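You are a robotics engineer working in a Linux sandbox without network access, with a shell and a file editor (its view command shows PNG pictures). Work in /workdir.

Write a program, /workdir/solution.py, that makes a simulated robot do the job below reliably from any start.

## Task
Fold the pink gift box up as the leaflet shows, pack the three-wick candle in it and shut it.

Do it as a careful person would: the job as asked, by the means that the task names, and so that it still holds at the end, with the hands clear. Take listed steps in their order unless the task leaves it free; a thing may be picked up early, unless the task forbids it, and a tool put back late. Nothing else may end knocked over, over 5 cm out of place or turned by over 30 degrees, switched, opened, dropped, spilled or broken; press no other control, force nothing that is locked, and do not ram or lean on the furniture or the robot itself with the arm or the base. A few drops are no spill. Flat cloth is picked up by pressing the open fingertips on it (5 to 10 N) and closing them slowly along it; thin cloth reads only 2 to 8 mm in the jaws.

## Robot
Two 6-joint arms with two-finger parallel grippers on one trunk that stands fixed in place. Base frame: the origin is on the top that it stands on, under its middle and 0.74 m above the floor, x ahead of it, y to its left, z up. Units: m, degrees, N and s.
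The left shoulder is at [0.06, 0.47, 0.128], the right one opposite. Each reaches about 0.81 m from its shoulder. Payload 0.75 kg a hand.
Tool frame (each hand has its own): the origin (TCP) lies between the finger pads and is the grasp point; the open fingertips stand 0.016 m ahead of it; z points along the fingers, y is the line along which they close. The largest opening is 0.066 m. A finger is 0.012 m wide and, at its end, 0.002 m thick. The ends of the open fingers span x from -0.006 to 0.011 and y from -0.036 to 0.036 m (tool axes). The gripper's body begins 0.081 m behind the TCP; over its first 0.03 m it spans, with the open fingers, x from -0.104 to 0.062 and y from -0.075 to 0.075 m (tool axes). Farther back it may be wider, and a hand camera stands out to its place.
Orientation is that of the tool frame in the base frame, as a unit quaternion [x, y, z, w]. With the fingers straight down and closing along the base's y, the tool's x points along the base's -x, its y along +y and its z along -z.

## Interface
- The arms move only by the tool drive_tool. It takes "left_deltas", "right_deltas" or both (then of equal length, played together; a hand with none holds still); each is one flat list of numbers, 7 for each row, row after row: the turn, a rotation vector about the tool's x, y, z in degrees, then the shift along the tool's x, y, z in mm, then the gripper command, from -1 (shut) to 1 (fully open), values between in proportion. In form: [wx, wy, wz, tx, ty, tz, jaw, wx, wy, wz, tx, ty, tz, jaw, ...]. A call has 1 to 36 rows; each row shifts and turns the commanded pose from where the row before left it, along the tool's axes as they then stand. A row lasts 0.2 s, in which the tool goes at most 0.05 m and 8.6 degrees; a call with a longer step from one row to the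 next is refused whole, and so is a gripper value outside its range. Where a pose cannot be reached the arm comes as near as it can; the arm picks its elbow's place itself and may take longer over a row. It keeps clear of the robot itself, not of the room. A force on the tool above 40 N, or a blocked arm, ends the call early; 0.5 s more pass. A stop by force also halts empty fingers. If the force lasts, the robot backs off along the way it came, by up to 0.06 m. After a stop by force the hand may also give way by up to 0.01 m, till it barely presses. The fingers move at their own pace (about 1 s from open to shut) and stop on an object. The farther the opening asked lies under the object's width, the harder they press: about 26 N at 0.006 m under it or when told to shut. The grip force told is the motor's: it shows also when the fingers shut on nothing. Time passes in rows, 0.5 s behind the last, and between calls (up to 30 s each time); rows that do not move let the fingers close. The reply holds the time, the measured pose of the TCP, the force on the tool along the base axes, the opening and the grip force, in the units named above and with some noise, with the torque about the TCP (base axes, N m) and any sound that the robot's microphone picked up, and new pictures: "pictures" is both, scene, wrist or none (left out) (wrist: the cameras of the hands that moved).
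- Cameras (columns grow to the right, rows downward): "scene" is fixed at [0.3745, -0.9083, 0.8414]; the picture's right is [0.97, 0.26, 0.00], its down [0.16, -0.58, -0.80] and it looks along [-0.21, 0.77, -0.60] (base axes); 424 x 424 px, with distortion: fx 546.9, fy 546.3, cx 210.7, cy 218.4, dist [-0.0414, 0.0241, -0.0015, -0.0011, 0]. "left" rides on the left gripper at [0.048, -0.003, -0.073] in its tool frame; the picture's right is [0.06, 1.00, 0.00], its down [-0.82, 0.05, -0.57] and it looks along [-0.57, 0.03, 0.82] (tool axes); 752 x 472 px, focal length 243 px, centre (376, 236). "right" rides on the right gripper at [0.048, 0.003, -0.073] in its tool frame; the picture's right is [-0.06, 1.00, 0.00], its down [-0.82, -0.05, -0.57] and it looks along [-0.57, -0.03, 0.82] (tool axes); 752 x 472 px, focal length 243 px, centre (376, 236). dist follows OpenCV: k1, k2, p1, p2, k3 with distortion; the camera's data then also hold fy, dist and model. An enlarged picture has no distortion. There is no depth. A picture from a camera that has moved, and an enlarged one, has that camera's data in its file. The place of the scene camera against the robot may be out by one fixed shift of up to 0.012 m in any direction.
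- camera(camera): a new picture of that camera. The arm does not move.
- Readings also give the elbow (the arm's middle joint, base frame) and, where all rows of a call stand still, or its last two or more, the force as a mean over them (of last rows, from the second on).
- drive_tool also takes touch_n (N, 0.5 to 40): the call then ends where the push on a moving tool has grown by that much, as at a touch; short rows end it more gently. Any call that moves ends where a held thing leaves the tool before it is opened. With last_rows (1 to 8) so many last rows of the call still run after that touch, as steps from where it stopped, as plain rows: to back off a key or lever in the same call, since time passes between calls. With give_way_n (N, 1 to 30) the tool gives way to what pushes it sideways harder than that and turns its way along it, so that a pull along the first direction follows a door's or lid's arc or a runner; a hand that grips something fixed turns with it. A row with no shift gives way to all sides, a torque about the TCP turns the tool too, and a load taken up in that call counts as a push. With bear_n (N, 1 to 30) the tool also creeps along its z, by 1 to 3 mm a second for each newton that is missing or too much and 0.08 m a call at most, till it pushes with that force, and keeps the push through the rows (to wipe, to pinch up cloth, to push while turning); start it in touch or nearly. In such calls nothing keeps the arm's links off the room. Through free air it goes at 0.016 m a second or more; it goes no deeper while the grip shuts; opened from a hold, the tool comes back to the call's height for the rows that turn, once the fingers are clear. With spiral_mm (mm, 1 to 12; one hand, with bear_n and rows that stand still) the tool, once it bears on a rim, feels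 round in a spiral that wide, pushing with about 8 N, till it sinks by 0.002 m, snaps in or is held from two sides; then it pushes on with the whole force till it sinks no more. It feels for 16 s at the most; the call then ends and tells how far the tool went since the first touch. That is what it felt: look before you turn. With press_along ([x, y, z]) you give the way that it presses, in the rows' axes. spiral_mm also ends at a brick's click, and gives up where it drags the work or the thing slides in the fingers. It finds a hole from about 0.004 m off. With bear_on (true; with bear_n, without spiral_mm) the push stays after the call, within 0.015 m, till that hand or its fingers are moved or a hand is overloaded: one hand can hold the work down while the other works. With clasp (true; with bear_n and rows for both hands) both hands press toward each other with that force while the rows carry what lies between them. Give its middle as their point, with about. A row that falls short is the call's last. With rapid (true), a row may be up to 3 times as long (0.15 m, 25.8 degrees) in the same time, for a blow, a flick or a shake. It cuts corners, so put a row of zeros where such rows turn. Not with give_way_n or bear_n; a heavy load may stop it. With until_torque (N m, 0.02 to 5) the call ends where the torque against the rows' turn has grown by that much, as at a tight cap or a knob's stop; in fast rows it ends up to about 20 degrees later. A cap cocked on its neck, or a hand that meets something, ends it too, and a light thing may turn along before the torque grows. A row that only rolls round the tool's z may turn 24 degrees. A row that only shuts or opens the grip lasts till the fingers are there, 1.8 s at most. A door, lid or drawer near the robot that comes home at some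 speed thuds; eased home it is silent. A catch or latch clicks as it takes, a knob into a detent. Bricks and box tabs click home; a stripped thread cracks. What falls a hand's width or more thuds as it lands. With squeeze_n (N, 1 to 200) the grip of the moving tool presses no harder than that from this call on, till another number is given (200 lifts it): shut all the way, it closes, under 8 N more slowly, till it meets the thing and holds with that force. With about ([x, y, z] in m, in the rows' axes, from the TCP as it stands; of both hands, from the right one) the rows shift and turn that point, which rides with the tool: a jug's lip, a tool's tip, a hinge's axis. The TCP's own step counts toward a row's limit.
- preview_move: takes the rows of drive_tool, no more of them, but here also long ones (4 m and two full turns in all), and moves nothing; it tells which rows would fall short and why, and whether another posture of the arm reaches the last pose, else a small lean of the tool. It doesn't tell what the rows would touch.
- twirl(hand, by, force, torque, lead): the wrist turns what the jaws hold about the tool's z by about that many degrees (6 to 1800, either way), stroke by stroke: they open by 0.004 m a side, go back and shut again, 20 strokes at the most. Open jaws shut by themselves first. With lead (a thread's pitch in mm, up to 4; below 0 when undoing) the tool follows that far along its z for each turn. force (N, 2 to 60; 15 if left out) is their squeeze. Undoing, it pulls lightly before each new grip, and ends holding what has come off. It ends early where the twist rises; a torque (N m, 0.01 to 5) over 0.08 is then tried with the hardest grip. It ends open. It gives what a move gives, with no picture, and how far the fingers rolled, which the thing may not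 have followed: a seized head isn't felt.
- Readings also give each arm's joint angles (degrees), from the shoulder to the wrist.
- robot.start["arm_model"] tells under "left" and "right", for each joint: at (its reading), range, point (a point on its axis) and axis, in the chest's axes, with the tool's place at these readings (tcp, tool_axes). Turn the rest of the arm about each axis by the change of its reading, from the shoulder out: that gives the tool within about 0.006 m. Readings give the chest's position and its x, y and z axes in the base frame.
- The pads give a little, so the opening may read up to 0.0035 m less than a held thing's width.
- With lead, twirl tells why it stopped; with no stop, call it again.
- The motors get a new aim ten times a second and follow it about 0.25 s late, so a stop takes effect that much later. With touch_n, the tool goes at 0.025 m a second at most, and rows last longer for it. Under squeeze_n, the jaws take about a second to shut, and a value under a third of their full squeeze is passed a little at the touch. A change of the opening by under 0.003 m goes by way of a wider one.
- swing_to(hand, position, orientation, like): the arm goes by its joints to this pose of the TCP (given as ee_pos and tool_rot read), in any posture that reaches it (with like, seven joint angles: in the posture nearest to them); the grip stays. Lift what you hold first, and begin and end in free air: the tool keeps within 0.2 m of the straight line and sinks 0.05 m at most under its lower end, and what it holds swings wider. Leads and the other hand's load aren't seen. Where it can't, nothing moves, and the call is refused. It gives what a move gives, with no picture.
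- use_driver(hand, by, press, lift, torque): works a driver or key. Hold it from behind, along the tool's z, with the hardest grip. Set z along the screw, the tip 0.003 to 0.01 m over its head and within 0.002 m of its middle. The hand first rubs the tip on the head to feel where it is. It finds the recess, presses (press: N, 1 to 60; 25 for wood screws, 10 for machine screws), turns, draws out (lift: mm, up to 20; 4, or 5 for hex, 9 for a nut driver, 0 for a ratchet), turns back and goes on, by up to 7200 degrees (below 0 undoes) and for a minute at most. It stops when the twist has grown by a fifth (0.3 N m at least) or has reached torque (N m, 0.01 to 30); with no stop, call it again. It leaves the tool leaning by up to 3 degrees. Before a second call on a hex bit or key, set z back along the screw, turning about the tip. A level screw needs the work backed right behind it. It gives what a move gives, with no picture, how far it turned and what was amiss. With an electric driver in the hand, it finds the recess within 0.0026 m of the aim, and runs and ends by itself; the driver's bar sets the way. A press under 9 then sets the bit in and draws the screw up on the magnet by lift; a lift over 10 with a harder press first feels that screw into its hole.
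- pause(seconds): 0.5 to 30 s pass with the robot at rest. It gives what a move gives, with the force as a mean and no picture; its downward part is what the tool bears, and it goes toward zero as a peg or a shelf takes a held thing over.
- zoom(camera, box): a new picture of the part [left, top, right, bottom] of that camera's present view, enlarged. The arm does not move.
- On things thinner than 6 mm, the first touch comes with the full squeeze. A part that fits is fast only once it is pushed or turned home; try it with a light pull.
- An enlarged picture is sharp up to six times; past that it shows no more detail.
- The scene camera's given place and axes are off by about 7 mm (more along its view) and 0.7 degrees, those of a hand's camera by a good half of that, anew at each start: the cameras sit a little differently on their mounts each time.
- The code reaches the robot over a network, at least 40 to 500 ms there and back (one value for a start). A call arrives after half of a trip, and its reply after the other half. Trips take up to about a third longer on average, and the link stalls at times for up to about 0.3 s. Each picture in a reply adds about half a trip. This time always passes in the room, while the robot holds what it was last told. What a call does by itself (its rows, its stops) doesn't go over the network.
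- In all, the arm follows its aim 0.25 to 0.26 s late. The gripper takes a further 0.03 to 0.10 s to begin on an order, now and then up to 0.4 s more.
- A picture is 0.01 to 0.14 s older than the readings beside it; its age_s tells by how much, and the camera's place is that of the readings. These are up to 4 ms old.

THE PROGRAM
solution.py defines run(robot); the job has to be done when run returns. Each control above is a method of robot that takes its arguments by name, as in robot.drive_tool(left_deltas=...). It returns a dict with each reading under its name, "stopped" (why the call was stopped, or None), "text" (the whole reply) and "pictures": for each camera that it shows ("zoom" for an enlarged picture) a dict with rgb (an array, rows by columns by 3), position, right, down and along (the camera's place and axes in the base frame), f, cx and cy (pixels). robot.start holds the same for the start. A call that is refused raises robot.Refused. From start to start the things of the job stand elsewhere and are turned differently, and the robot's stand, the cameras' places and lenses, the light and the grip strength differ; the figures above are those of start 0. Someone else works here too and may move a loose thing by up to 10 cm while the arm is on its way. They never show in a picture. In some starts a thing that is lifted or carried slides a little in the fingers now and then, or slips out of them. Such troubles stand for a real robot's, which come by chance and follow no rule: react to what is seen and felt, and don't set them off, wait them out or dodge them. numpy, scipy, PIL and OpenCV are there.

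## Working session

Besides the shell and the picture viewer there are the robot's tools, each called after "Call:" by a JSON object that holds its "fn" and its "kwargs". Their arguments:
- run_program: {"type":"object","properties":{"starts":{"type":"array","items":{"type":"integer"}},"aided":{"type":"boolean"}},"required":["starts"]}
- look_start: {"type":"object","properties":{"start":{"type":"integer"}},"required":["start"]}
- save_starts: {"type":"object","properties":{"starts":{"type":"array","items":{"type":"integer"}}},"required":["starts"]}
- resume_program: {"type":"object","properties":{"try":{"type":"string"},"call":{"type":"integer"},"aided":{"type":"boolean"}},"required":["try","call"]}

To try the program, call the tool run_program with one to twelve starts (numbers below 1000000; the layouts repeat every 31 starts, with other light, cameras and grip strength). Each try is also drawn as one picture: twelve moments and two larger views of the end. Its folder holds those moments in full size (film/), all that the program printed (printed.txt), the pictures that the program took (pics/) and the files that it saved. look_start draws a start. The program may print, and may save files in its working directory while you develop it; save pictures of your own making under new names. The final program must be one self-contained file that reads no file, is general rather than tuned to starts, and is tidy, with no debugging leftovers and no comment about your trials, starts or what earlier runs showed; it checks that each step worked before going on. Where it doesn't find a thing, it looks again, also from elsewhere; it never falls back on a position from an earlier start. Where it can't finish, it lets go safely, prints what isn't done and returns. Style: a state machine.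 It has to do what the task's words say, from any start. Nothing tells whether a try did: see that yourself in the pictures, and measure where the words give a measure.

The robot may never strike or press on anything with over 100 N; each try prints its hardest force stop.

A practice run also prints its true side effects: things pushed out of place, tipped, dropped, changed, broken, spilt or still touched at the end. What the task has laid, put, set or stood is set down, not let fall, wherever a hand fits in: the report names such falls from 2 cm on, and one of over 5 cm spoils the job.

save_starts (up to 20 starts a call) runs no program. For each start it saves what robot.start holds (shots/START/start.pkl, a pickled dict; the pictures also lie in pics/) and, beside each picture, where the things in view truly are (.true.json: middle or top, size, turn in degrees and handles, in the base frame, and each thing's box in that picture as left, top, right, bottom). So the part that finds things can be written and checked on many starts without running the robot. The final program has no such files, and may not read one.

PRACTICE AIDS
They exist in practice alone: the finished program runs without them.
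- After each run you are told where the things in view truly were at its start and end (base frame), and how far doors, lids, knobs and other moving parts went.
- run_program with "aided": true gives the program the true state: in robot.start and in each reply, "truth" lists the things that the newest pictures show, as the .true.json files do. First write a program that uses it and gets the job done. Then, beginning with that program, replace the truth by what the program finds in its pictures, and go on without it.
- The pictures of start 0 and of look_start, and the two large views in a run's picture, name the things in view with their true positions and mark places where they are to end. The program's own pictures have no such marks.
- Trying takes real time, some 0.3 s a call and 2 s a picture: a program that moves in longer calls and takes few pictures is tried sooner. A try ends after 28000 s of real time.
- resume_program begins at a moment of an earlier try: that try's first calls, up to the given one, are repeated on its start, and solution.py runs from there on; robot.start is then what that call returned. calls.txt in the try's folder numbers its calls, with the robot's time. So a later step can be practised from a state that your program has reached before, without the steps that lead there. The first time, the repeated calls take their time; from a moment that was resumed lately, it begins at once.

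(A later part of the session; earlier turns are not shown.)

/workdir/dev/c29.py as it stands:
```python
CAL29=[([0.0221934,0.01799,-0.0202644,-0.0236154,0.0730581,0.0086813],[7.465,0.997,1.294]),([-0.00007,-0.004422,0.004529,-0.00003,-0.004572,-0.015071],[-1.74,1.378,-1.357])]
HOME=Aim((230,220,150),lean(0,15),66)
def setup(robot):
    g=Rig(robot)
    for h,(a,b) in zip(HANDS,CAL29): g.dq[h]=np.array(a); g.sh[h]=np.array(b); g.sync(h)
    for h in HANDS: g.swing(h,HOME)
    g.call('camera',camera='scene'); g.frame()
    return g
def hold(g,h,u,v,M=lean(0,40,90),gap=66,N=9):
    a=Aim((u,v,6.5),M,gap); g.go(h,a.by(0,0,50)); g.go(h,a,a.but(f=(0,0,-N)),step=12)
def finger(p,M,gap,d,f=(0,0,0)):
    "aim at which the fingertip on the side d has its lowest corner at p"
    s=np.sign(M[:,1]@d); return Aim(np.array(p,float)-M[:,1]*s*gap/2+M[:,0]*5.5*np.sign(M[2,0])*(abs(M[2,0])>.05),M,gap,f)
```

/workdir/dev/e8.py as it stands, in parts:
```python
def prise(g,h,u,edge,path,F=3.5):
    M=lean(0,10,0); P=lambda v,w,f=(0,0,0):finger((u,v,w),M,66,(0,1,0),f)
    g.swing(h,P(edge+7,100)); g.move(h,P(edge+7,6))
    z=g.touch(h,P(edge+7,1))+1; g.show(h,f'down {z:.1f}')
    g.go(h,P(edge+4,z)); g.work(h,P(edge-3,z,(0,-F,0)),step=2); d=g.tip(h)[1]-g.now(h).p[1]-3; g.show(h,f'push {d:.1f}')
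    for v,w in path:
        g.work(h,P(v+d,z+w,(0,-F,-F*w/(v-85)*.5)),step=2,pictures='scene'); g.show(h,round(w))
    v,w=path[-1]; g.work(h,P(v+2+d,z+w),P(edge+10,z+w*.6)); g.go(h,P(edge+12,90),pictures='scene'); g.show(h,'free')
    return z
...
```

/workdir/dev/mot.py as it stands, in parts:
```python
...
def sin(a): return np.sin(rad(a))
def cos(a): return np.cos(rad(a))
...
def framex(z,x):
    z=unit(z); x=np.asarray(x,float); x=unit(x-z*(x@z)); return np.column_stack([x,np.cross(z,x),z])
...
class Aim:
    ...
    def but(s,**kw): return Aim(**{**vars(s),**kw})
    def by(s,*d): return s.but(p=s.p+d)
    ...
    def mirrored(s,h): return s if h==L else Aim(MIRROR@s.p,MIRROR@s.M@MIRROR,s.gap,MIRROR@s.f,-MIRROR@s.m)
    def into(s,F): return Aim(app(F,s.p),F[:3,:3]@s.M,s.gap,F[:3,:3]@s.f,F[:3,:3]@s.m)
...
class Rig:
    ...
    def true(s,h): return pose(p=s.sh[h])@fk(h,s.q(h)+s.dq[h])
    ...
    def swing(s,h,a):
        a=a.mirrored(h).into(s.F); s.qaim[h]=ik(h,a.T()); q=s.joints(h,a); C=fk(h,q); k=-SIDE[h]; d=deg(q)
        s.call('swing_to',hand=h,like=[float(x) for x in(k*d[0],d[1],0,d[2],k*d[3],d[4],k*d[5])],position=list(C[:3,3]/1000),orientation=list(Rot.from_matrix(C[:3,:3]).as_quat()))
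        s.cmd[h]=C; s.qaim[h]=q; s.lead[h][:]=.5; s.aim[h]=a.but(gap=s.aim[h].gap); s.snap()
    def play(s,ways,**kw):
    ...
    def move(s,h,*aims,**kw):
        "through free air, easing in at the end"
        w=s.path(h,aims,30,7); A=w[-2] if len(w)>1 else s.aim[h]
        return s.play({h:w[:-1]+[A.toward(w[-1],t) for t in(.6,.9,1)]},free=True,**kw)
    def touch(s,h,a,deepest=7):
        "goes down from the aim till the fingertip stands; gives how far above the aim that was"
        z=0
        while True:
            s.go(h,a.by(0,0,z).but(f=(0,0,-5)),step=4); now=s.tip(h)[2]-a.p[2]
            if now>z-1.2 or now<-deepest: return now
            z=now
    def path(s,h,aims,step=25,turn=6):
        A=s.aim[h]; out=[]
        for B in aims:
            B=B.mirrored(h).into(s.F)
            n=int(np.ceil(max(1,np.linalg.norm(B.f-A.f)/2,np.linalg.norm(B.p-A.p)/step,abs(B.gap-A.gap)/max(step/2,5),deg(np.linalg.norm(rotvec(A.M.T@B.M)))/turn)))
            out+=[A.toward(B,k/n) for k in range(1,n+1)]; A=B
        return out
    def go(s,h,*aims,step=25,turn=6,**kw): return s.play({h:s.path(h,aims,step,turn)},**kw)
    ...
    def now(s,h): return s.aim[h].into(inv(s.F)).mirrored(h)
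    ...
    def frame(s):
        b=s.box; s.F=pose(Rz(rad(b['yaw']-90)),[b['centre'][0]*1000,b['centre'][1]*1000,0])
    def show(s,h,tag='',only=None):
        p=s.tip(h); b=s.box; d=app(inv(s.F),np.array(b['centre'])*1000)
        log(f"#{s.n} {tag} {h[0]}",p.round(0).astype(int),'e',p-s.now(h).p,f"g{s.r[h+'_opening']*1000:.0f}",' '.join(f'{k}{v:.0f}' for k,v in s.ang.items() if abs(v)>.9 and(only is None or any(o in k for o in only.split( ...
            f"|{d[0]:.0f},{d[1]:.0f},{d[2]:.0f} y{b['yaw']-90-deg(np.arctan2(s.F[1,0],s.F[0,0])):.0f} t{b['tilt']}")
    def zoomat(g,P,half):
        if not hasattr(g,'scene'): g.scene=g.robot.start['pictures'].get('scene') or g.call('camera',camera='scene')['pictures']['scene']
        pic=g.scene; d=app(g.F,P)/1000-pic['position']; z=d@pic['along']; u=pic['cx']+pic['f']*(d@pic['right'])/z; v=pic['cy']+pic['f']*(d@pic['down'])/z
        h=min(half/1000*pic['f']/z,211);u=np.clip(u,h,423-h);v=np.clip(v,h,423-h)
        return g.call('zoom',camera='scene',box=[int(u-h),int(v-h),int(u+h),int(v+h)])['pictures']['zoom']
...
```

```bash
cd /workdir/dev; cat dry.py; cat rs.py; cat mk.sh; cat lg.sh; cat qc.py; cat mont.py; ls -la ../start0/pics ../runs/024_start29 ../runs/024_start29/*/ | head -80
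```

```text
"""dry run of solution.py: python3 dry.py [call numbers to draw]"""
import sys,os,itertools
os.chdir('/tmp'); exec(open('/workdir/solution.py').read())
from scipy.spatial import ConvexHull
def bx(x,y,z): return np.array(list(itertools.product(x,y,z)),float)
def pieces(g):
    P={'rail':bx((-17,20),(-75,75),(-73,-100)),'cam':bx((20,62),(-12,12),(-71,-92)),'motor':bx((-38,28),(-30,30),(-100,-132)),
       'd405':np.array([(x,y,z) for y in(-25,25) for x,z in((-102,-95),(-113,-118),(-72,-138),(-38,-132),(-38,-114),(-58,-114))],float),'wrist':bx((-40,20),(-32,32),(-132,-220))}
    for s in(1,-1): P['f+' if s>0 else 'f-']=np.vstack([bx(x,(s*(g/2+a),s*(g/2+b)),(z,)) for x,a,b,z in(((-1,10),0,1.5,16),((-19,20),5,24,-36),((-25,28),7,26,-52),((-18,20),7,26,-73))])
    return P
_c={}
def model(g):
    g=round(g)
    if g not in _c:
        o={}
        for k,V in pieces(g).items():
            H=ConvexHull(V); E={tuple(sorted((t[i],t[i-1]))) for t in H.simplices for i in range(3)}
            S=np.vstack([np.linspace(V[a],V[b],int(np.linalg.norm(V[a]-V[b])/8)+2) for a,b in E]); o[k]=(V,H.equations,S,H.simplices)
        _c[g]=o
    return _c[g]
def fill(line):
    c=np.array(line,'f4'); lo=c.min(0); hi=c.max(0); G=[p for p in itertools.product(np.arange(lo[0],hi[0],5),np.arange(lo[1],hi[1],5)) if cv2.pointPolygonTest(c,(float(p[0]),float(p[1])),False)>0]
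    E=np.vstack([np.linspace(a,b,int(np.linalg.norm(a-b)/3)+2) for a,b in zip(c,np.roll(c,1,0))]); Q=np.vstack([E]+([G] if G else [])); return np.c_[Q,np.full(len(Q),1.5)]
PTS={k:fill(v[3]) for k,v in PANELS.items()}
def dist(eq,P): return (P@eq[:,:3].T+eq[:,3]).max(1).min()
def draw(st,F,ang,views=((0,20),(90,10),(0,90)),c=(0,0,70),sc=.95,n=480):
    tris=[]
    for k,T in folded(ang).items(): tris.append((app(T,np.c_[PANELS[k][3],np.full(len(PANELS[k][3]),1.5)]),(230,150,170)))
    for h,(T,g) in st.items():
        for k,(V,eq,S,sx) in model(g).items():
            W=app(inv(F)@T,V); tris+=[(W[t],(90,140,220) if h==L else (110,200,110)) for t in sx]
    out=[]
    for az,el in views:
        d=np.array([cos(az)*cos(el),sin(az)*cos(el),sin(el)]); r=np.array([-sin(az),cos(az),0]); up=np.cross(d,r); im=np.full((n,n,3),255,'u1'); zb=np.full((n,n),-1e9); Y,X=np.mgrid[:n,:n]
        for W,col in tris:
            Q=np.c_[(W-c)@r*sc+n/2,n/2-(W-c)@up*sc,W@d]; m=np.zeros((n,n),'u1'); cv2.fillPoly(m,[Q[:,:2].round().astype('i4')],1); m=m>0
            if not m.any(): continue
            a=np.linalg.lstsq(np.c_[Q[:,:2],np.ones(len(Q))],Q[:,2],rcond=None)[0]; z=np.clip(a[0]*X[m]+a[1]*Y[m]+a[2],Q[:,2].min(),Q[:,2].max()); N=np.linalg.svd(W-W.mean(0))[2][2]
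            ok=z>zb[m]; ys,xs=Y[m][ok],X[m][ok]; zb[ys,xs]=z[ok]; im[ys,xs]=np.array(col)*(.5+.5*abs(N@unit(d+up*.7+r*.4)))
        out.append(im)
    return np.hstack(out)
class Fake:
    class Refused(Exception): pass
    def __init__(s):
        s.start=pickle.load(open('/workdir/shots/29/start.pkl','rb')); s.ang={}; s.n=0; s.ims=[]; s.g=None; s.t=0
        s.q={h:canon(h,s.start[h+'_joint angles']) for h in HANDS}; s.gap={h:66 for h in HANDS}
    def expect(s,g,ang): s.ang.update(ang)
    def reply(s):
        s.n+=1; r={'text':'','stopped':None,'t':s.t,'pictures':{'scene':s.start['pictures']['scene'],'zoom':None},'truth':[{'name':'pink gift box','centre':BOX,'yaw':90,'tilt':0},{'name':'three-wick candle','centre':[.108,.269,.017],'yaw':28}]}
        for h in HANDS:
            q=s.q[h]; T=fk(h,q); a=deg(q); k=-SIDE[h]
            r.update({h+'_ee_pos':T[:3,3]/1000,h+'_tool_rot':Rot.from_matrix(T[:3,:3]).as_quat(),h+'_joint angles':[k*a[0],a[1],0,a[2],k*a[3],a[4],k*a[5]],h+'_opening':s.gap[h]/1000})
        return r
    def swing_to(s,hand,like,**k): s.q[hand]=canon(hand,like); s.t+=2.5; print('  swing',hand,deg(s.q[hand]).round()) if (s.q[hand]<LO).any() or (s.q[hand]>HI).any() or 'q' in sys.argv else 0; return s.reply()
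    def camera(s,**k): return s.reply()
    zoom=pause=camera
    def drive_tool(s,**k):
        for h in HANDS:
            D=np.reshape(k.get(h+'_deltas',[]),(-1,7))
            if len(D) and(np.linalg.norm(D[:,:3],axis=1).max()>8.6 or np.linalg.norm(D[:,3:6],axis=1).max()>50): print('ROW TOO LONG',s.n+1)
        s.t+=.2*max(len(k.get(h+'_deltas',[]))/7 for h in HANDS)+.9
        return s.reply()
BOX=[.222,-.014,.002]
fake=Fake(); _play=Rig.play
def play(g,ways,**kw):
    n=max(len(w) for w in ways.values()); bad={}; qa=dict(g.qaim); n0=fake.n
    def note(k,v,lim):
        if v<lim: bad[k]=min(v,bad.get(k,1e9))
    for i in range(n):
        A={h:ways[h][min(i,len(ways[h])-1)] if h in ways else g.aim[h] for h in HANDS}; T={h:A[h].T() for h in HANDS}; Mo={h:model(A[h].gap) for h in HANDS}
        for h in ways:
            q=ik(h,T[h],qa[h]); note(h[0]+':jump',-deg(abs(q-qa[h]).max()),-14); qa[h]=q
            for j in range(6): note(f'{h[0]}:lim{j}',deg(min(q[j]-LO[j],HI[j]-q[j])),8)
            note(h[0]+':elbow',-deg(q[2]),-152); note(h[0]+':straight',deg(q[2]),40); note(h[0]+':sing',abs(deg(q[4])),12)
            for k,(V,eq,S,_) in Mo[h].items():
                if k[0]!='f': note(f'{h[0]}:{k}/table',app(T[h],V)[:,2].min(),12)
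        D=inv(T[L])@T[R]
        if np.linalg.norm(D[:3,3])<330:
            for a,(_,eq,_,_) in Mo[L].items():
                for b,(_,_,S,_) in Mo[R].items(): note(f'L{a}/R{b}',dist(eq,app(D,S)),15)
        if i==n-1:
            B=folded(fake.ang)
            for h in HANDS:
                for p,Q in PTS.items():
                    Q=app(inv(T[h])@g.F@B[p],Q)
                    for k,(V,eq,S,_) in Mo[h].items():
                        if k[0]=='f': note(f'{h[0]}:shank/{p}',dist(eq,np.vstack([Q[Q[:,2]<4],[999,0,0]]))-1.5,1)
                        else: note(f'{h[0]}:{k}/{p}',dist(eq,Q)-1.5,8)
    r=_play(g,ways,**kw)
    for h in ways: fake.q[h]=g.qaim[h]; fake.gap[h]=g.aim[h].gap
    g.r.update(fake.reply()); fake.n-=1
    if bad: print(f'#{fake.n} line {sys._getframe(2).f_lineno} {sys._getframe(2).f_code.co_name}',' '.join(f'{k}={v:.0f}' for k,v in bad.items()))
    if any(n0<int(a)<=fake.n for a in sys.argv[1:] if a.isdigit()): fake.ims.append(draw({h:(T[h],A[h].gap) for h in HANDS},g.F,fake.ang))
    return r
Rig.play=play
if __name__=='__main__':
    run(fake); print('calls',fake.n,'time',round(fake.t))
    if fake.ims: cv2.imwrite('/workdir/pics/m1.png',np.vstack(fake.ims)[...,::-1])
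"rs.py try call files... : build solution.py with the rig's state of that call"
import sys,pickle,base64,glob,subprocess
d=glob.glob(f'/workdir/runs/{sys.argv[1]}*')[0]; f=open(d+'/snaps.pkl','rb'); S={}
while True:
    try: x=pickle.load(f); S[x['n']]=x
    except EOFError: break
n=int(sys.argv[2]); k=max(i for i in S if i<=n); x=S[k]; x['n']=n
open('/workdir/dev/state.py','w').write(f"STATE={base64.b64encode(pickle.dumps(x))!r}\n")
subprocess.run(['/workdir/dev/mk.sh',*sys.argv[3:],'state.py']); print(d.split('/')[-1],n,'from snap',k)
#!/bin/bash
cd /workdir/dev; cat "$@" > ../solution.py; python3 -m py_compile ../solution.py
#!/bin/bash
cd /workdir; d=$(ls -d runs/* | tail -1); cat $d/log.txt | sed 's/  */ /g; s/\[ /[/g'; tail -5 $d/printed.txt
HALF=[(96,0),(97.5,6),(101,9.5),(106,11),(106,85.3),(103.8,85.3),(102.3,109),(88.3,134),(60,134),(56.5,130.5),None,(55,135),(55,141.3),(50.5,141.3),(50.5,148),(48,198),(38,198),None,(18,198),(-18,198),None,(-38,198),(-48,198),(-50.5,148),(-50.5,141.3),(-55,141.3),(-55,135),None,(-56.5,130.5),(-60,134),(-88.3,134),(-102.3,109),(-104,85.5),None,(-109.5,77),(-110.5,85),(-114,92),(-120,99),(-128,106),(-140,114),(-153,121.3),(-189,121.3),(-204.5,77.5),(-211.7,77.5),(-211.7,73.3),(-236,73.3),(-244,71.5),(-251.5,66.5),(-256,60),(-258,52),(-258,0)]
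def outline(step=4):
    P=[];N=[];I=[]
    for s in(1,-1):
        for k,(a,b) in enumerate(zip(HALF[:-1],HALF[1:])):
            if a is None or b is None: continue
            a=np.array(a,float)*[1,s];b=np.array(b,float)*[1,s];L=np.linalg.norm(b-a);n=max(1,int(L/step));t=(b-a)/L
            for i in range(n):
                P.append([*(a+(b-a)*(i+.5)/n),3]);N.append([t[1]*s,-t[0]*s,0]);I.append(k)
    return np.array(P),np.array(N),np.array(I)
OP,ON,OI=outline()
def pinkness(rgb):
    f=cv2.GaussianBlur(rgb.astype(np.float32),(0,0),.7)+4
    a=np.log(f[...,0]/f[...,1]);b=np.log(f[...,2]/f[...,1])
    return np.clip((a-.1)/.2,0,1)*np.clip((b+.35)/.25,0,1)*np.clip((f[...,0]-40)/30,0,1)
def camR(pic):
    M=np.column_stack([pic['right'],pic['down'],pic['along']]);u,_,v=np.linalg.svd(M);return u@v
def pr(pic,C,Rc,P):
    d=(P-C)@Rc; return np.column_stack([pic['cx']+pic['f']*d[:,0]/d[:,2],pic['cy']+pic['f']*d[:,1]/d[:,2]])-.5,d[:,2]
def fitflat(pic,c,B):
    pk=pinkness(pic['rgb']); C0=B.T@(pic['position']-c)*1000; R0=B.T@camR(pic); x=np.zeros(6)
    pose=lambda x:(C0+x[:3],rv(x[3:]/200)@R0)
    for rng in (30,20,12,8,5,4,3):
        uv,z=pr(pic,*pose(x),OP); n=pr(pic,*pose(x),OP+ON*.5)[0]-uv
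        t=pr(pic,*pose(x),OP+np.cross(ON,[0,0,.5]))[0]-uv; m=t[:,::-1]*[1,-1]; m/=np.linalg.norm(m,axis=1)[:,None]; m*=np.sign((m*n).sum(1))[:,None]
        s=np.arange(-rng-2,rng+2.1,.5); Q=uv[:,None]+m[:,None]*s[:,None]
        pf=map_coordinates(pk,[Q[...,1],Q[...,0]],order=1,cval=np.nan)
        gr=np.nan_to_num(pf[:,:-4]-pf[:,4:]); k=gr.argmax(1); 
        w=np.clip(gr-.3*gr.max(1)[:,None],0,None)*(abs(np.arange(gr.shape[1])-k[:,None])<5); off=(w*s[2:-2]).sum(1)/(w.sum(1)+1e-9)
        far=uv+m*(off[:,None]+6); lum=map_coordinates(pic['rgb'][...,0].astype(float),[far[:,1],far[:,0]],order=1)
        ok=(gr.max(1)>.3)&(z>20)&(lum>70); tg=uv+m*off[:,None]
        f=lambda x:np.r_[((pr(pic,*pose(x),OP[ok])[0]-tg[ok])*m[ok]).sum(1),x/30]
        r=least_squares(f,x,loss='cauchy',f_scale=rng/4); x=r.x
    return x,pose(x),ok,r.fun[:-6]

def quickcal(g,F):
    out={}
    for h in HANDS:
        sg=SIDE[h]; D=[]
        g.swing(h,pose(grip(-90*sg,70),[230,230*sg,170]))
    for h in HANDS:
        sg=SIDE[h]; D=[]
        for k,(az,el,ro,p) in enumerate([(0,80,0,(0,130,120)),(25,60,30,(20,120,100)),(-25,60,-20,(-20,100,90)),(0,50,0,(0,70,80)),(0,90,-25,(10,140,110))]):
            g.go(h,F@pose(grip((-90+az)*sg,el,ro*sg),np.array(p)*[1,sg,1])); g.go(h,pictures='wrist'); pic=g.r['pictures'][h]
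            x,(C,Rc),ok,r=fitflat(pic,F[:3,3]/1000,F[:3,:3]); log(h,ok.sum(),np.median(abs(r)),x)
            if ok.sum()>80 and np.median(abs(r))<.6: D.append((F@pose(Rc,C),inv(g.read(h))@pose(camR(pic),pic['position']*1000),g.q(h)))
            pickle.dump((pic,g.read(h)),open(f'fing_{h}.pkl','wb'))
        def res(x):
            o=[]
            for Tw,M,q in D:
                T=pose(p=x[12:15])@fk(h,q+rad(x[:6]))@pose(rv(rad(x[9:12])),x[6:9])@M
                o+=[*(T[:3,3]-Tw[:3,3]),*(3*deg(rotvec(T[:3,:3]@Tw[:3,:3].T)))]
            return np.r_[o,x[:6]/3,x[6:9]/2,x[9:12]/.4,x[12:15]/3]
        r=least_squares(res,np.zeros(15)); log(h,r.x,r.fun[:-15].reshape(-1,6).std(0))
        g.go(h,pose(grip(-90*sg,70),[230,230*sg,170]))
        g.dq[h]=rad(r.x[:6]); g.sh[h]=r.x[12:15]
import sys,glob
from PIL import Image,ImageDraw
def mont(fs,cols,w,out='/workdir/pics/m1.png'):
    ims=[Image.open(f).convert('RGB') for f in fs]
    ims=[im.resize((w,int(im.height*w/im.width)),Image.LANCZOS) for im in ims]
    rows=[ims[i:i+cols] for i in range(0,len(ims),cols)]
    W=Image.new('RGB',(w*cols,sum(max(i.height for i in r) for r in rows)))
    y=0;k=0
    for r in rows:
        for i,im in enumerate(r):
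            W.paste(im,(i*w,y)); ImageDraw.Draw(W).text((i*w+3,y+3),fs[k].split('/')[-1][:-4],fill=(0,255,0));k+=1
        y+=max(i.height for i in r)
    W.save(out)
if __name__=='__main__':
    cols=int(sys.argv[1]);w=int(sys.argv[2]); mont(sys.argv[3:],cols,w)
../runs/024_start29:
total 1252
drwxr-xr-x  4 agent agent    4096 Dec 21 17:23 .
drwxr-xr-x 26 agent agent    4096 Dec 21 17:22 ..
-rw-r--r--  1 agent agent     551 Jan  1  1970 calls.txt
drwxr-xr-x  2 agent agent    4096 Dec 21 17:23 film
-rw-r--r--  1 agent agent 1169823 Jan  1  1970 film.png
-rw-r--r--  1 agent agent    1153 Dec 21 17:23 log.txt
drwxr-xr-x  2 agent agent    4096 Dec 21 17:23 pics
-rw-r--r--  1 agent agent       0 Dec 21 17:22 printed.txt
-rw-r--r--  1 agent agent   67966 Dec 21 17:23 snaps.pkl
-rw-r--r--  1 agent agent   13999 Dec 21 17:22 solution.py

../runs/024_start29/film/:
total 2688
drwxr-xr-x 2 agent agent   4096 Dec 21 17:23 .
drwxr-xr-x 4 agent agent   4096 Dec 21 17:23 ..
-rw-r--r-- 1 agent agent 227627 Jan  1  1970 00_0s.png
-rw-r--r-- 1 agent agent 228303 Jan  1  1970 01_4s.png
-rw-r--r-- 1 agent agent 219369 Jan  1  1970 02_18s.png
-rw-r--r-- 1 agent agent 227660 Jan  1  1970 03_24s.png
-rw-r--r-- 1 agent agent 228065 Jan  1  1970 04_28s.png
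-rw-r--r-- 1 agent agent 228441 Jan  1  1970 05_32s.png
-rw-r--r-- 1 agent agent 228083 Jan  1  1970 06_41s.png
-rw-r--r-- 1 agent agent 228103 Jan  1  1970 07_43s.png
-rw-r--r-- 1 agent agent 228039 Jan  1  1970 08_47s.png
-rw-r--r-- 1 agent agent 228140 Jan  1  1970 09_50s.png
-rw-r--r-- 1 agent agent 228093 Jan  1  1970 10_54s.png
-rw-r--r-- 1 agent agent 228058 Jan  1  1970 11_55s.png

../runs/024_start29/pics/:
total 4652
drwxr-xr-x 2 agent agent   4096 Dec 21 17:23 .
drwxr-xr-x 4 agent agent   4096 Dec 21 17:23 ..
-rw-r--r-- 1 agent agent    198 Jan  1  1970 000_left.json
-rw-r--r-- 1 agent agent 393374 Jan  1  1970 000_left.png
-rw-r--r-- 1 agent agent    197 Jan  1  1970 000_right.json
-rw-r--r-- 1 agent agent 409404 Jan  1  1970 000_right.png
-rw-r--r-- 1 agent agent    277 Jan  1  1970 000_scene.json
-rw-r--r-- 1 agent agent 261389 Jan  1  1970 000_scene.png
-rw-r--r-- 1 agent agent    277 Jan  1  1970 003_scene.json
-rw-r--r-- 1 agent agent 262089 Jan  1  1970 003_scene.png
-rw-r--r-- 1 agent agent    277 Jan  1  1970 014_scene.json
-rw-r--r-- 1 agent agent 261103 Jan  1  1970 014_scene.png
-rw-r--r-- 1 agent agent    277 Jan  1  1970 015_scene.json
-rw-r--r-- 1 agent agent 261232 Jan  1  1970 015_scene.png
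-rw-r--r-- 1 agent agent    277 Jan  1  1970 016_scene.json
-rw-r--r-- 1 agent agent 261317 Jan  1  1970 016_scene.png
-rw-r--r-- 1 agent agent    277 Jan  1  1970 018_scene.json
-rw-r--r-- 1 agent agent 261797 Jan  1  1970 018_scene.png
-rw-r--r-- 1 agent agent    277 Jan  1  1970 023_scene.json
-rw-r--r-- 1 agent agent 261406 Jan  1  1970 023_scene.png
-rw-r--r-- 1 agent agent    276 Jan  1  1970 024_scene.json
-rw-r--r-- 1 agent agent 261412 Jan  1  1970 024_scene.png
-rw-r--r-- 1 agent agent    277 Jan  1  1970 025_scene.json
-rw-r--r-- 1 agent agent 261524 Jan  1  1970 025_scene.png
-rw-r--r-- 1 agent agent    198 Jan  1  1970 026_zoom.json
-rw-r--r-- 1 agent agent 224164 Jan  1  1970 026_zoom.png
-rw-r--r-- 1 agent agent    277 Jan  1  1970 027_scene.json
-rw-r--r-- 1 agent agent 261425 Jan  1  1970 027_scene.png
-rw-r--r-- 1 agent agent    277 Jan  1  1970 028_scene.json
-rw-r--r-- 1 agent agent 261343 Jan  1  1970 028_scene.png
-rw-r--r-- 1 agent agent    277 Jan  1  1970 029_scene.json
-rw-r--r-- 1 agent agent 261322 Jan  1  1970 029_scene.png
-rw-r--r-- 1 agent agent    276 Jan  1  1970 030_scene.json
-rw-r--r-- 1 agent agent 261517 Jan  1  1970 030_scene.png
-rw-r--r-- 1 agent agent    198 Jan  1  1970 031_zoom.json
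-rw-r--r-- 1 agent agent 245581 Jan  1  1970 031_zoom.png

../start0/pics:
total 1028
drwxr-xr-x 2 agent agent   4096 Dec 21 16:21 .
drwxr-xr-x 3 agent agent   4096 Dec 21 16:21 ..
-rw-r--r-- 1 agent agent    195 Jan  1  1970 000_left.json
-rw-r--r-- 1 agent agent 367755 Jan  1  1970 000_left.png
-rw-r--r-- 1 agent agent    199 Jan  1  1970 000_right.json
-rw-r--r-- 1 agent agent 385482 Jan  1  1970 000_right.png
-rw-r--r-- 1 agent agent    278 Jan  1  1970 000_scene.json
-rw-r--r-- 1 agent agent 274238 Jan  1  1970 000_scene.png
```

View /workdir/start0/pics/000_scene.png

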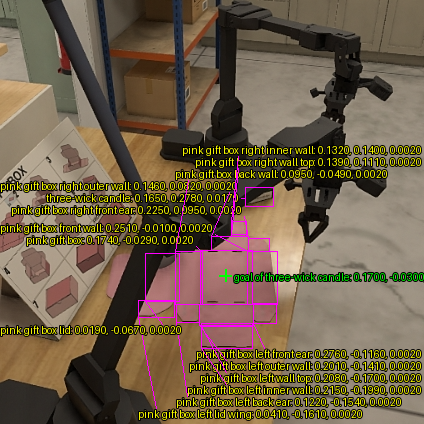

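View /workdir/runs/024_start29/film.png

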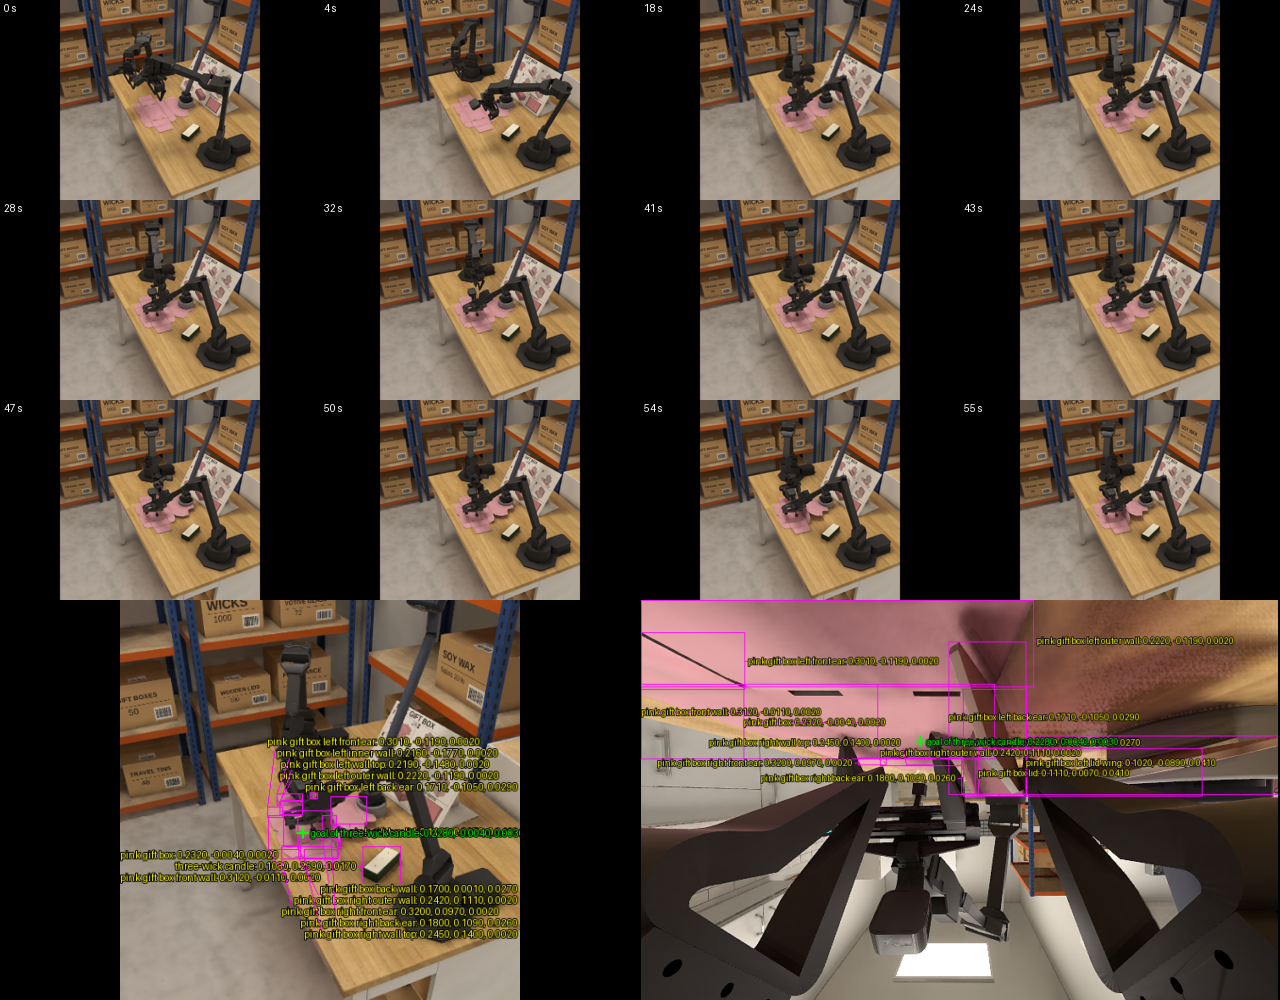

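```bash
cd /workdir; cat runs/024_start29/log.txt; python3 -c "
import json
d=json.load(open('shots/29/pics/000_scene.true.json')) if __import__('os').path.exists('shots/29/pics/000_scene.true.json') else None
import glob
print(glob.glob('shots/29/**',recursive=True))
for t in d['things']: print(t)
"; ls pics
```

```text
#5 hold l [ 16 -18   3] e [-3.6  1.7 -3.3] g66  |-0,1,2 y0 t0
#9 down -1.5 r [-75 112   4] e [-1.4  3.2 -0.1] g66  |-1,-0,2 y0 t0
#11 push -2.6 r [-76  99   4] e [-2.1  0.4  0.2] g66  |1,2,2 y-1 t0
#12 9 r [-77  97   8] e [-3.3 -1.1 -4.5] g66  |1,3,2 y-1 t0
#13 18 r [-78  95  19] e [-3.7 -0.4 -3.2] g66  |2,3,2 y-2 t0
#14 27 r [-78  90  29] e [-3.5 -0.3 -2.4] g66 bearR30 |2,3,2 y-2 t0
#16 free r [-73 117  95] e [ 0.9  3.2 -0.6] g66 bearR10 |2,4,2 y-2 t0
#18 spat r [-79 127  36] e [ 1.1 -0.8  0.3] g66 bearR10 |0,0,2 y0 t0
#19 low r [-80 121  34] e [-0.1 -2.   2.8] g66 bearR10 |0,0,2 y0 t0
#20 in r [-88  87  32] e [-0.5 -0.5  0.7] g66 bearR10 |0,0,2 y0 t0
#21 in r [-93  76  32] e [ 0.9  3.7 -6.1] g66 bearR33 back2 |0,0,2 y0 t0
#22 under r [-94  68  31] e [ -0.3   8.  -11.3] g66 bearR34 back7 |0,0,2 y0 t0
#24 35 r [-82  67  32] e [ -0.8  10.6 -20.1] g66 bearR37 back13 lid-6 |-0,1,2 y-1 t0
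#25 55 r [-66  71  34] e [ -8.   10.5 -23.3] g66 bearR39 back26 lid-24 |3,2,2 y-1 t0
#26 75 r [-49  75  37] e [-13.1   8.2 -16.6] g66 bearR34 back49 lid-57 |6,4,2 y-2 t0
#27 95 r [-32  78  38] e [-13.5   7.1  -9.8] g66 bearR27 back71 lid-83 |8,5,2 y-2 t0
['shots/29/', 'shots/29/start.pkl', 'shots/29/pics', 'shots/29/pics/000_scene.png', 'shots/29/pics/000_left.json', 'shots/29/pics/000_left.png', 'shots/29/pics/000_scene.json', 'shots/29/pics/000_scene.true.json', 'shots/29/pics/000_right.true.json', 'shots/29/pics/000_right.png', 'shots/29/pics/000_left.true.json', 'shots/29/pics/000_right.json']
{'name': 'pink gift box', 'centre': [0.222, -0.014, 0.002], 'size': [0.176, 0.108, 0.003], 'yaw': 89.0, 'tilt': 0, 'foot_top_z': [0.0, 0.003], 'box': [173, 218, 227, 258]}
{'name': 'three-wick candle', 'centre': [0.108, 0.269, 0.017], 'size': [0.125, 0.052, 0.034], 'yaw': 28.0, 'tilt': 0, 'foot_top_z': [0.0, 0.034], 'box': [257, 261, 297, 300]}
{'name': 'pink gift box inside', 'top': [0.218, -0.014, 0.003], 'size': [0.132, 0.081], 'yaw': 89.0}
{'name': 'pink gift box left front ear', 'centre': [0.3, -0.123, 0.002], 'handles': [[0.296, -0.141, 0.002]], 'moves': 'turns', 'axis': [-1.0, 0.01, 0.0], 'pivot': [0.302, -0.099, 0.002], 'now': -0.0, 'shut_open': [90.0, 0.0], 'box': [156, 218, 172, 229]}
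{'name': 'pink gift box front wall', 'centre': [0.302, -0.014, 0.002], 'moves': 'turns', 'axis': [-0.01, -1.0, 0.0], 'pivot': [0.276, -0.014, 0.002], 'now': 0.0, 'shut_open': [90.0, 0.0], 'box': [158, 226, 193, 263]}
{'name': 'pink gift box left outer wall', 'centre': [0.22, -0.129, 0.002], 'moves': 'turns', 'axis': [-1.0, 0.01, 0.0], 'pivot': [0.221, -0.102, 0.002], 'now': -0.0, 'shut_open': [90.0, 0.0], 'box': [168, 209, 205, 225]}
{'name': 'pink gift box left wall top', 'centre': [0.22, -0.158, 0.002], 'moves': 'turns', 'axis': [-1.0, 0.01, 0.0], 'pivot': [0.22, -0.155, 0.002], 'now': 0.0, 'shut_open': [90.0, 0.0], 'box': [168, 208, 198, 216]}
{'name': 'pink gift box right front ear', 'centre': [0.302, 0.094, 0.002], 'handles': [[0.298, 0.113, 0.002]], 'moves': 'turns', 'axis': [1.0, -0.01, 0.0], 'pivot': [0.304, 0.071, 0.002], 'now': -0.0, 'shut_open': [90.0, 0.0], 'box': [176, 258, 198, 272]}
{'name': 'pink gift box left inner wall', 'centre': [0.22, -0.188, 0.002], 'handles': [[0.22, -0.206, 0.002]], 'moves': 'turns', 'axis': [-1.0, 0.01, 0.0], 'pivot': [0.22, -0.162, 0.002], 'now': 0.0, 'shut_open': [90.0, 0.0], 'box': [164, 201, 197, 215]}
{'name': 'pink gift box left back ear', 'centre': [0.141, -0.121, 0.002], 'handles': [[0.145, -0.14, 0.002]], 'moves': 'turns', 'axis': [-1.0, 0.01, 0.0], 'pivot': [0.139, -0.098, 0.002], 'now': 0.0, 'shut_open': [90.0, 0.0], 'box': [201, 208, 220, 218]}
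{'name': 'pink gift box right outer wall', 'centre': [0.223, 0.101, 0.002], 'moves': 'turns', 'axis': [1.0, -0.01, 0.0], 'pivot': [0.222, 0.075, 0.002], 'now': -0.0, 'shut_open': [90.0, 0.0], 'box': [194, 249, 236, 270]}
{'name': 'pink gift box back wall', 'centre': [0.141, -0.013, 0.002], 'moves': 'turns', 'axis': [0.01, 1.0, 0.0], 'pivot': [0.168, -0.013, 0.002], 'now': -0.0, 'shut_open': [90.0, 0.0], 'box': [206, 215, 243, 249]}
{'name': 'pink gift box right inner wall', 'centre': [0.223, 0.161, 0.002], 'handles': [[0.223, 0.179, 0.002]], 'moves': 'turns', 'axis': [1.0, -0.01, 0.0], 'pivot': [0.223, 0.135, 0.002], 'now': 0.0, 'shut_open': [90.0, 0.0], 'box': [202, 262, 242, 282]}
{'name': 'pink gift box right wall top', 'centre': [0.223, 0.131, 0.002], 'moves': 'turns', 'axis': [1.0, -0.01, 0.0], 'pivot': [0.223, 0.128, 0.002], 'now': 0.0, 'shut_open': [90.0, 0.0], 'box': [201, 260, 235, 271]}
{'name': 'pink gift box right back ear', 'centre': [0.143, 0.096, 0.002], 'handles': [[0.148, 0.114, 0.002]], 'moves': 'turns', 'axis': [1.0, -0.01, 0.0], 'pivot': [0.141, 0.072, 0.002], 'now': 0.0, 'shut_open': [90.0, 0.0], 'box': [228, 244, 246, 258]}
{'name': 'pink gift box left lid wing', 'centre': [0.06, -0.108, 0.002], 'handles': [[0.048, -0.125, 0.002]], 'moves': 'turns', 'axis': [-1.0, 0.01, 0.0], 'pivot': [0.063, -0.089, 0.002], 'now': 0.0, 'shut_open': [90.0, 0.0], 'box': [222, 203, 248, 216]}
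m1.png
m2.png
```

```bash
cd /workdir/dev; cat > e10.py <<'EOF'
def span(A,d,tilt,gap,cam,side=0):
    "hand whose inner fingertip is at A and whose outer one lies gap along d, raised by tilt"
    d=np.array([*d,0.]); y=d*cos(tilt)+[0,0,sin(tilt)]; z=d*sin(tilt)-[0,0,cos(tilt)]
    return Aim(np.array(A,float)+y*gap/2,framex(z,[cos(cam),sin(cam),0]),gap)
def flip(g,h,E,d,cam,tilts,th=-2,F=4.5,N=10,only=None):
    d3=np.array([*d,0.]); A=np.array([*E,3.])-d3*62
    a=span(A,d,th,66,cam); g.swing(h,a.by(0,0,90)); g.move(h,a.by(0,0,6)); g.show(h,'over',only)
    z=g.touch(h,a); A[2]+=z; a=span(A,d,th,66,cam); f=np.array([0,0,-N]); m=lambda a:np.cross(A-a.p,f)/1000
    g.go(h,a.but(f=f,m=m(a))); g.show(h,f'down {z:.1f}',only)
    a=span(A,d,th,62,cam); a=a.but(f=f,m=m(a),gap=0).mirrored(h).into(g.F); g.play({h:[a]*6},squeeze_n=F,pictures='scene'); g.show(h,'shut',only)
    for t in tilts:
        gap=g.r[h+'_opening']*1000; a=span(A,d,t,gap,cam); g.go(h,a.but(f=f,m=m(a),gap=0),step=3,turn=2,pictures='scene'); g.show(h,f't{t}',only)
        if gap<25: break
    return A
def run(robot):
    g=setup(robot)
    A=flip(g,R,(0,198),(0,1),0,(5,12,20,30,40))
    g.zoomat((0,-150,30),90)
    a=g.now(R); g.go(R,a.but(gap=66,f=np.zeros(3),m=np.zeros(3))); g.go(R,g.now(R).by(0,0,80),pictures='scene'); g.show(R,'free')
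    g.swing(R,HOME); g.frame()
    A=flip(g,L,(106,35),(1,0),90,(5,12,20,30,40))
    g.zoomat((80,30,30),90)
    a=g.now(L); g.go(L,a.but(gap=66,f=np.zeros(3),m=np.zeros(3))); g.go(L,g.now(L).by(0,0,80),pictures='scene'); g.show(L,'free')
EOF
./mk.sh mot.py geo.py c29.py e10.py; python3 dry.py q
```

```text
  swing left [-51. -19. 123.  -9.  60. -46.]
  swing right [ 48. -17. 121.  11.  66.  45.]
  swing right [  60.   -2.  116.    1.   65. -119.]
  swing right [24. 16. 82. 14. 77. 22.]
  swing left [-64.  33.  65.  -0.  79.  27.]
calls 22 time 40
```

Call:
{"fn": "run_program", "kwargs": {"starts": [29], "aided": true}}

```text
start 29: the program ran to its end; ended at 49 s after 27 calls; force stops 0; side effects: none; picture: runs/025_start29/film.png
truly, at the start (base frame, m): pink gift box middle [0.222, -0.014, 0.002], turned 89.0 degrees; three-wick candle middle [0.108, 0.269, 0.017], turned 28.0 degrees; pink gift box inside top [0.218, -0.014, 0.003], turned 89.0 degrees; pink gift box left front ear middle [0.3, -0.123, 0.002], turned to -0.0 degrees (shut 90.0, open 0.0); pink gift box front wall middle [0.302, -0.014, 0.002], turned to 0.0 degrees (shut 90.0, open 0.0); pink gift box left outer wall middle [0.22, -0.129, 0.002], turned to -0.0 degrees (shut 90.0, open 0.0); pink gift box left wall top middle [0.22, -0.158, 0.002], turned to 0.0 degrees (shut 90.0, open 0.0); pink gift box right front ear middle [0.302, 0.094, 0.002], turned to -0.0 degrees (shut 90.0, open 0.0); pink gift box left inner wall middle [0.22, -0.188, 0.002], turned to 0.0 degrees (shut 90.0, open 0.0); pink gift box left back ear middle [0.141, -0.121, 0.002], turned to 0.0 degrees (shut 90.0, open 0.0); pink gift box right outer wall middle [0.223, 0.101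, 0.002], turned to -0.0 degrees (shut 90.0, open 0.0); pink gift box back wall middle [0.141, -0.013, 0.002], turned to -0.0 degrees (shut 90.0, open 0.0); pink gift box right inner wall middle [0.223, 0.161, 0.002], turned to 0.0 degrees (shut 90.0, open 0.0); pink gift box right wall top middle [0.223, 0.131, 0.002], turned to 0.0 degrees (shut 90.0, open 0.0); pink gift box right back ear middle [0.143, 0.096, 0.002], turned to 0.0 degrees (shut 90.0, open 0.0); pink gift box left lid wing middle [0.06, -0.108, 0.002], turned to 0.0 degrees (shut 90.0, open 0.0)
truly, at the end (base frame, m): pink gift box middle [0.172, -0.008, 0.002], turned 91.0 degrees; three-wick candle middle [0.108, 0.269, 0.017], turned 28.0 degrees; pink gift box inside top [0.168, -0.008, 0.003], turned 91.0 degrees; pink gift box front wall middle [0.252, -0.007, 0.002], turned to 0.0 degrees (shut 90.0, open 0.0); pink gift box right front ear middle [0.249, 0.102, 0.002], turned to 0.1 degrees (shut 90.0, open 0.0); pink gift box right outer wall middle [0.17, 0.107, 0.002], turned to 0.0 degrees (shut 90.0, open 0.0); pink gift box left front ear middle [0.253, -0.115, 0.002], turned to 0.5 degrees (shut 90.0, open 0.0); pink gift box right wall top middle [0.17, 0.137, 0.002], turned to -0.0 degrees (shut 90.0, open 0.0); pink gift box left outer wall middle [0.174, -0.123, 0.002], turned to 0.1 degrees (shut 90.0, open 0.0); pink gift box right inner wall middle [0.169, 0.166, 0.002], turned to -0.0 degrees (shut 90.0, open 0.0); pink gift box back wall middle [0.091, -0.009, 0.002], turned to -0.0 degrees (shut 90.0, open 0.0); pink gift box right back ear middle [0.091, 0.099, 0.002], turned to 0.1 degrees (shut 90.0, open 0.0); pink gift box left wall top middle [0.174, -0.153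, 0.002], turned to 2.9 degrees (shut 90.0, open 0.0); pink gift box left inner wall middle [0.175, -0.182, 0.008], turned to 10.7 degrees (shut 90.0, open 0.0); pink gift box left back ear middle [0.095, -0.118, 0.002], turned to 0.2 degrees (shut 90.0, open 0.0); pink gift box lid middle [0.013, -0.011, 0.002], turned to 0.0 degrees (shut 90.0, open 0.0)
truly, parts that move: pink gift box left front ear turns from 90 (shut) to 0 (open) degrees: -0 at the start, -0 to 0.5 on the way, 0.5 at the end; pink gift box front wall turns from 90 (shut) to 0 (open) degrees: 0 at the start, -0.5 to 0 on the way, 0 at the end; pink gift box left outer wall turns from 90 (shut) to 0 (open) degrees: -0 at the start, -0.2 to 0.2 on the way, 0.1 at the end; pink gift box left wall top turns from 90 (shut) to 0 (open) degrees: 0 at the start, 0 to 16.4 on the way, 2.9 at the end; pink gift box right front ear turns from 90 (shut) to 0 (open) degrees: -0 at the start, -0 to 0.1 on the way, 0.1 at the end; pink gift box left inner wall turns from 90 (shut) to 0 (open) degrees: 0 at the start, 0 to 30.5 on the way, 10.7 at the end; pink gift box left back ear turns from 90 (shut) to 0 (open) degrees: 0 at the start, 0 to 0.2 on the way, 0.2 at the end; pink gift box right outer wall turns from 90 (shut) to 0 (open) degrees: -0 at the start, -0 to 0.1 on the way, 0 at the end
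```

```bash
cd /workdir/dev; ./lg.sh
```

```text
#5 over r [0 169 7] e [-0.1 -0.3 -1. ] g66 |-0,0,2 y0 t0
#7 down -1.2 r [-2 171 0] e [-2.1 2.4 -0.3] g66 |-0,0,2 y0 t0
#8 shut r [-2 169 1] e [-2. 1.6 -0.2] g60 topR1 |-1,-0,2 y0 t0
#9 t5 r [-2 167 4] e [-1.6 1.8 -0.4] g60 topR5 innerR4 |-0,1,2 y0 t0
#10 t12 r [-2 166 8] e [-2. 1.1 -0.4] g59 topR8 innerR8 |1,2,2 y0 t0
#11 t20 r [-2 163 11] e [-2. -1.1 -0.5] g59 topR13 innerR12 |2,4,2 y0 t0
#12 t30 r [-2 159 16] e [-2. -2.1 -0.5] g58 topR16 innerR19 |2,5,2 y0 t0
#13 t40 r [-2 156 20] e [-2.1 -2.6 -0.6] g57 topR16 innerR30 |2,5,2 y0 t0
#16 free r [1 157 95] e [0.7 -1.4 -5.4] g66 topR3 innerR11 |2,6,2 y0 t0
#19 over l [75 36 7] e [-1.7 1. -0.7] g66 topR3 innerR11 |0,0,2 y0 t0
#21 down -1.2 l [75 37 1] e [-1.9 1.7 -0.1] g66 topR3 innerR11 |0,0,2 y0 t0
#22 shut l [77 38 0] e [2.4 3. -0.5] g45 topR3 innerR11 |-7,1,2 y0 t0
#23 t5 l [63 38 0] e [-3.4 2.9 -3.7] g10 topR3 innerR11 |-16,1,2 y1 t0
#24 t12 l [49 38 0] e [0.3 3.4 -2.9] g0 topR3 innerR11 |-23,1,2 y1 t0
#27 free l [48 35 76] e [-0.8 0.3 -7.1] g66 topR3 innerR11 |-52,-1,2 y2 t0
```

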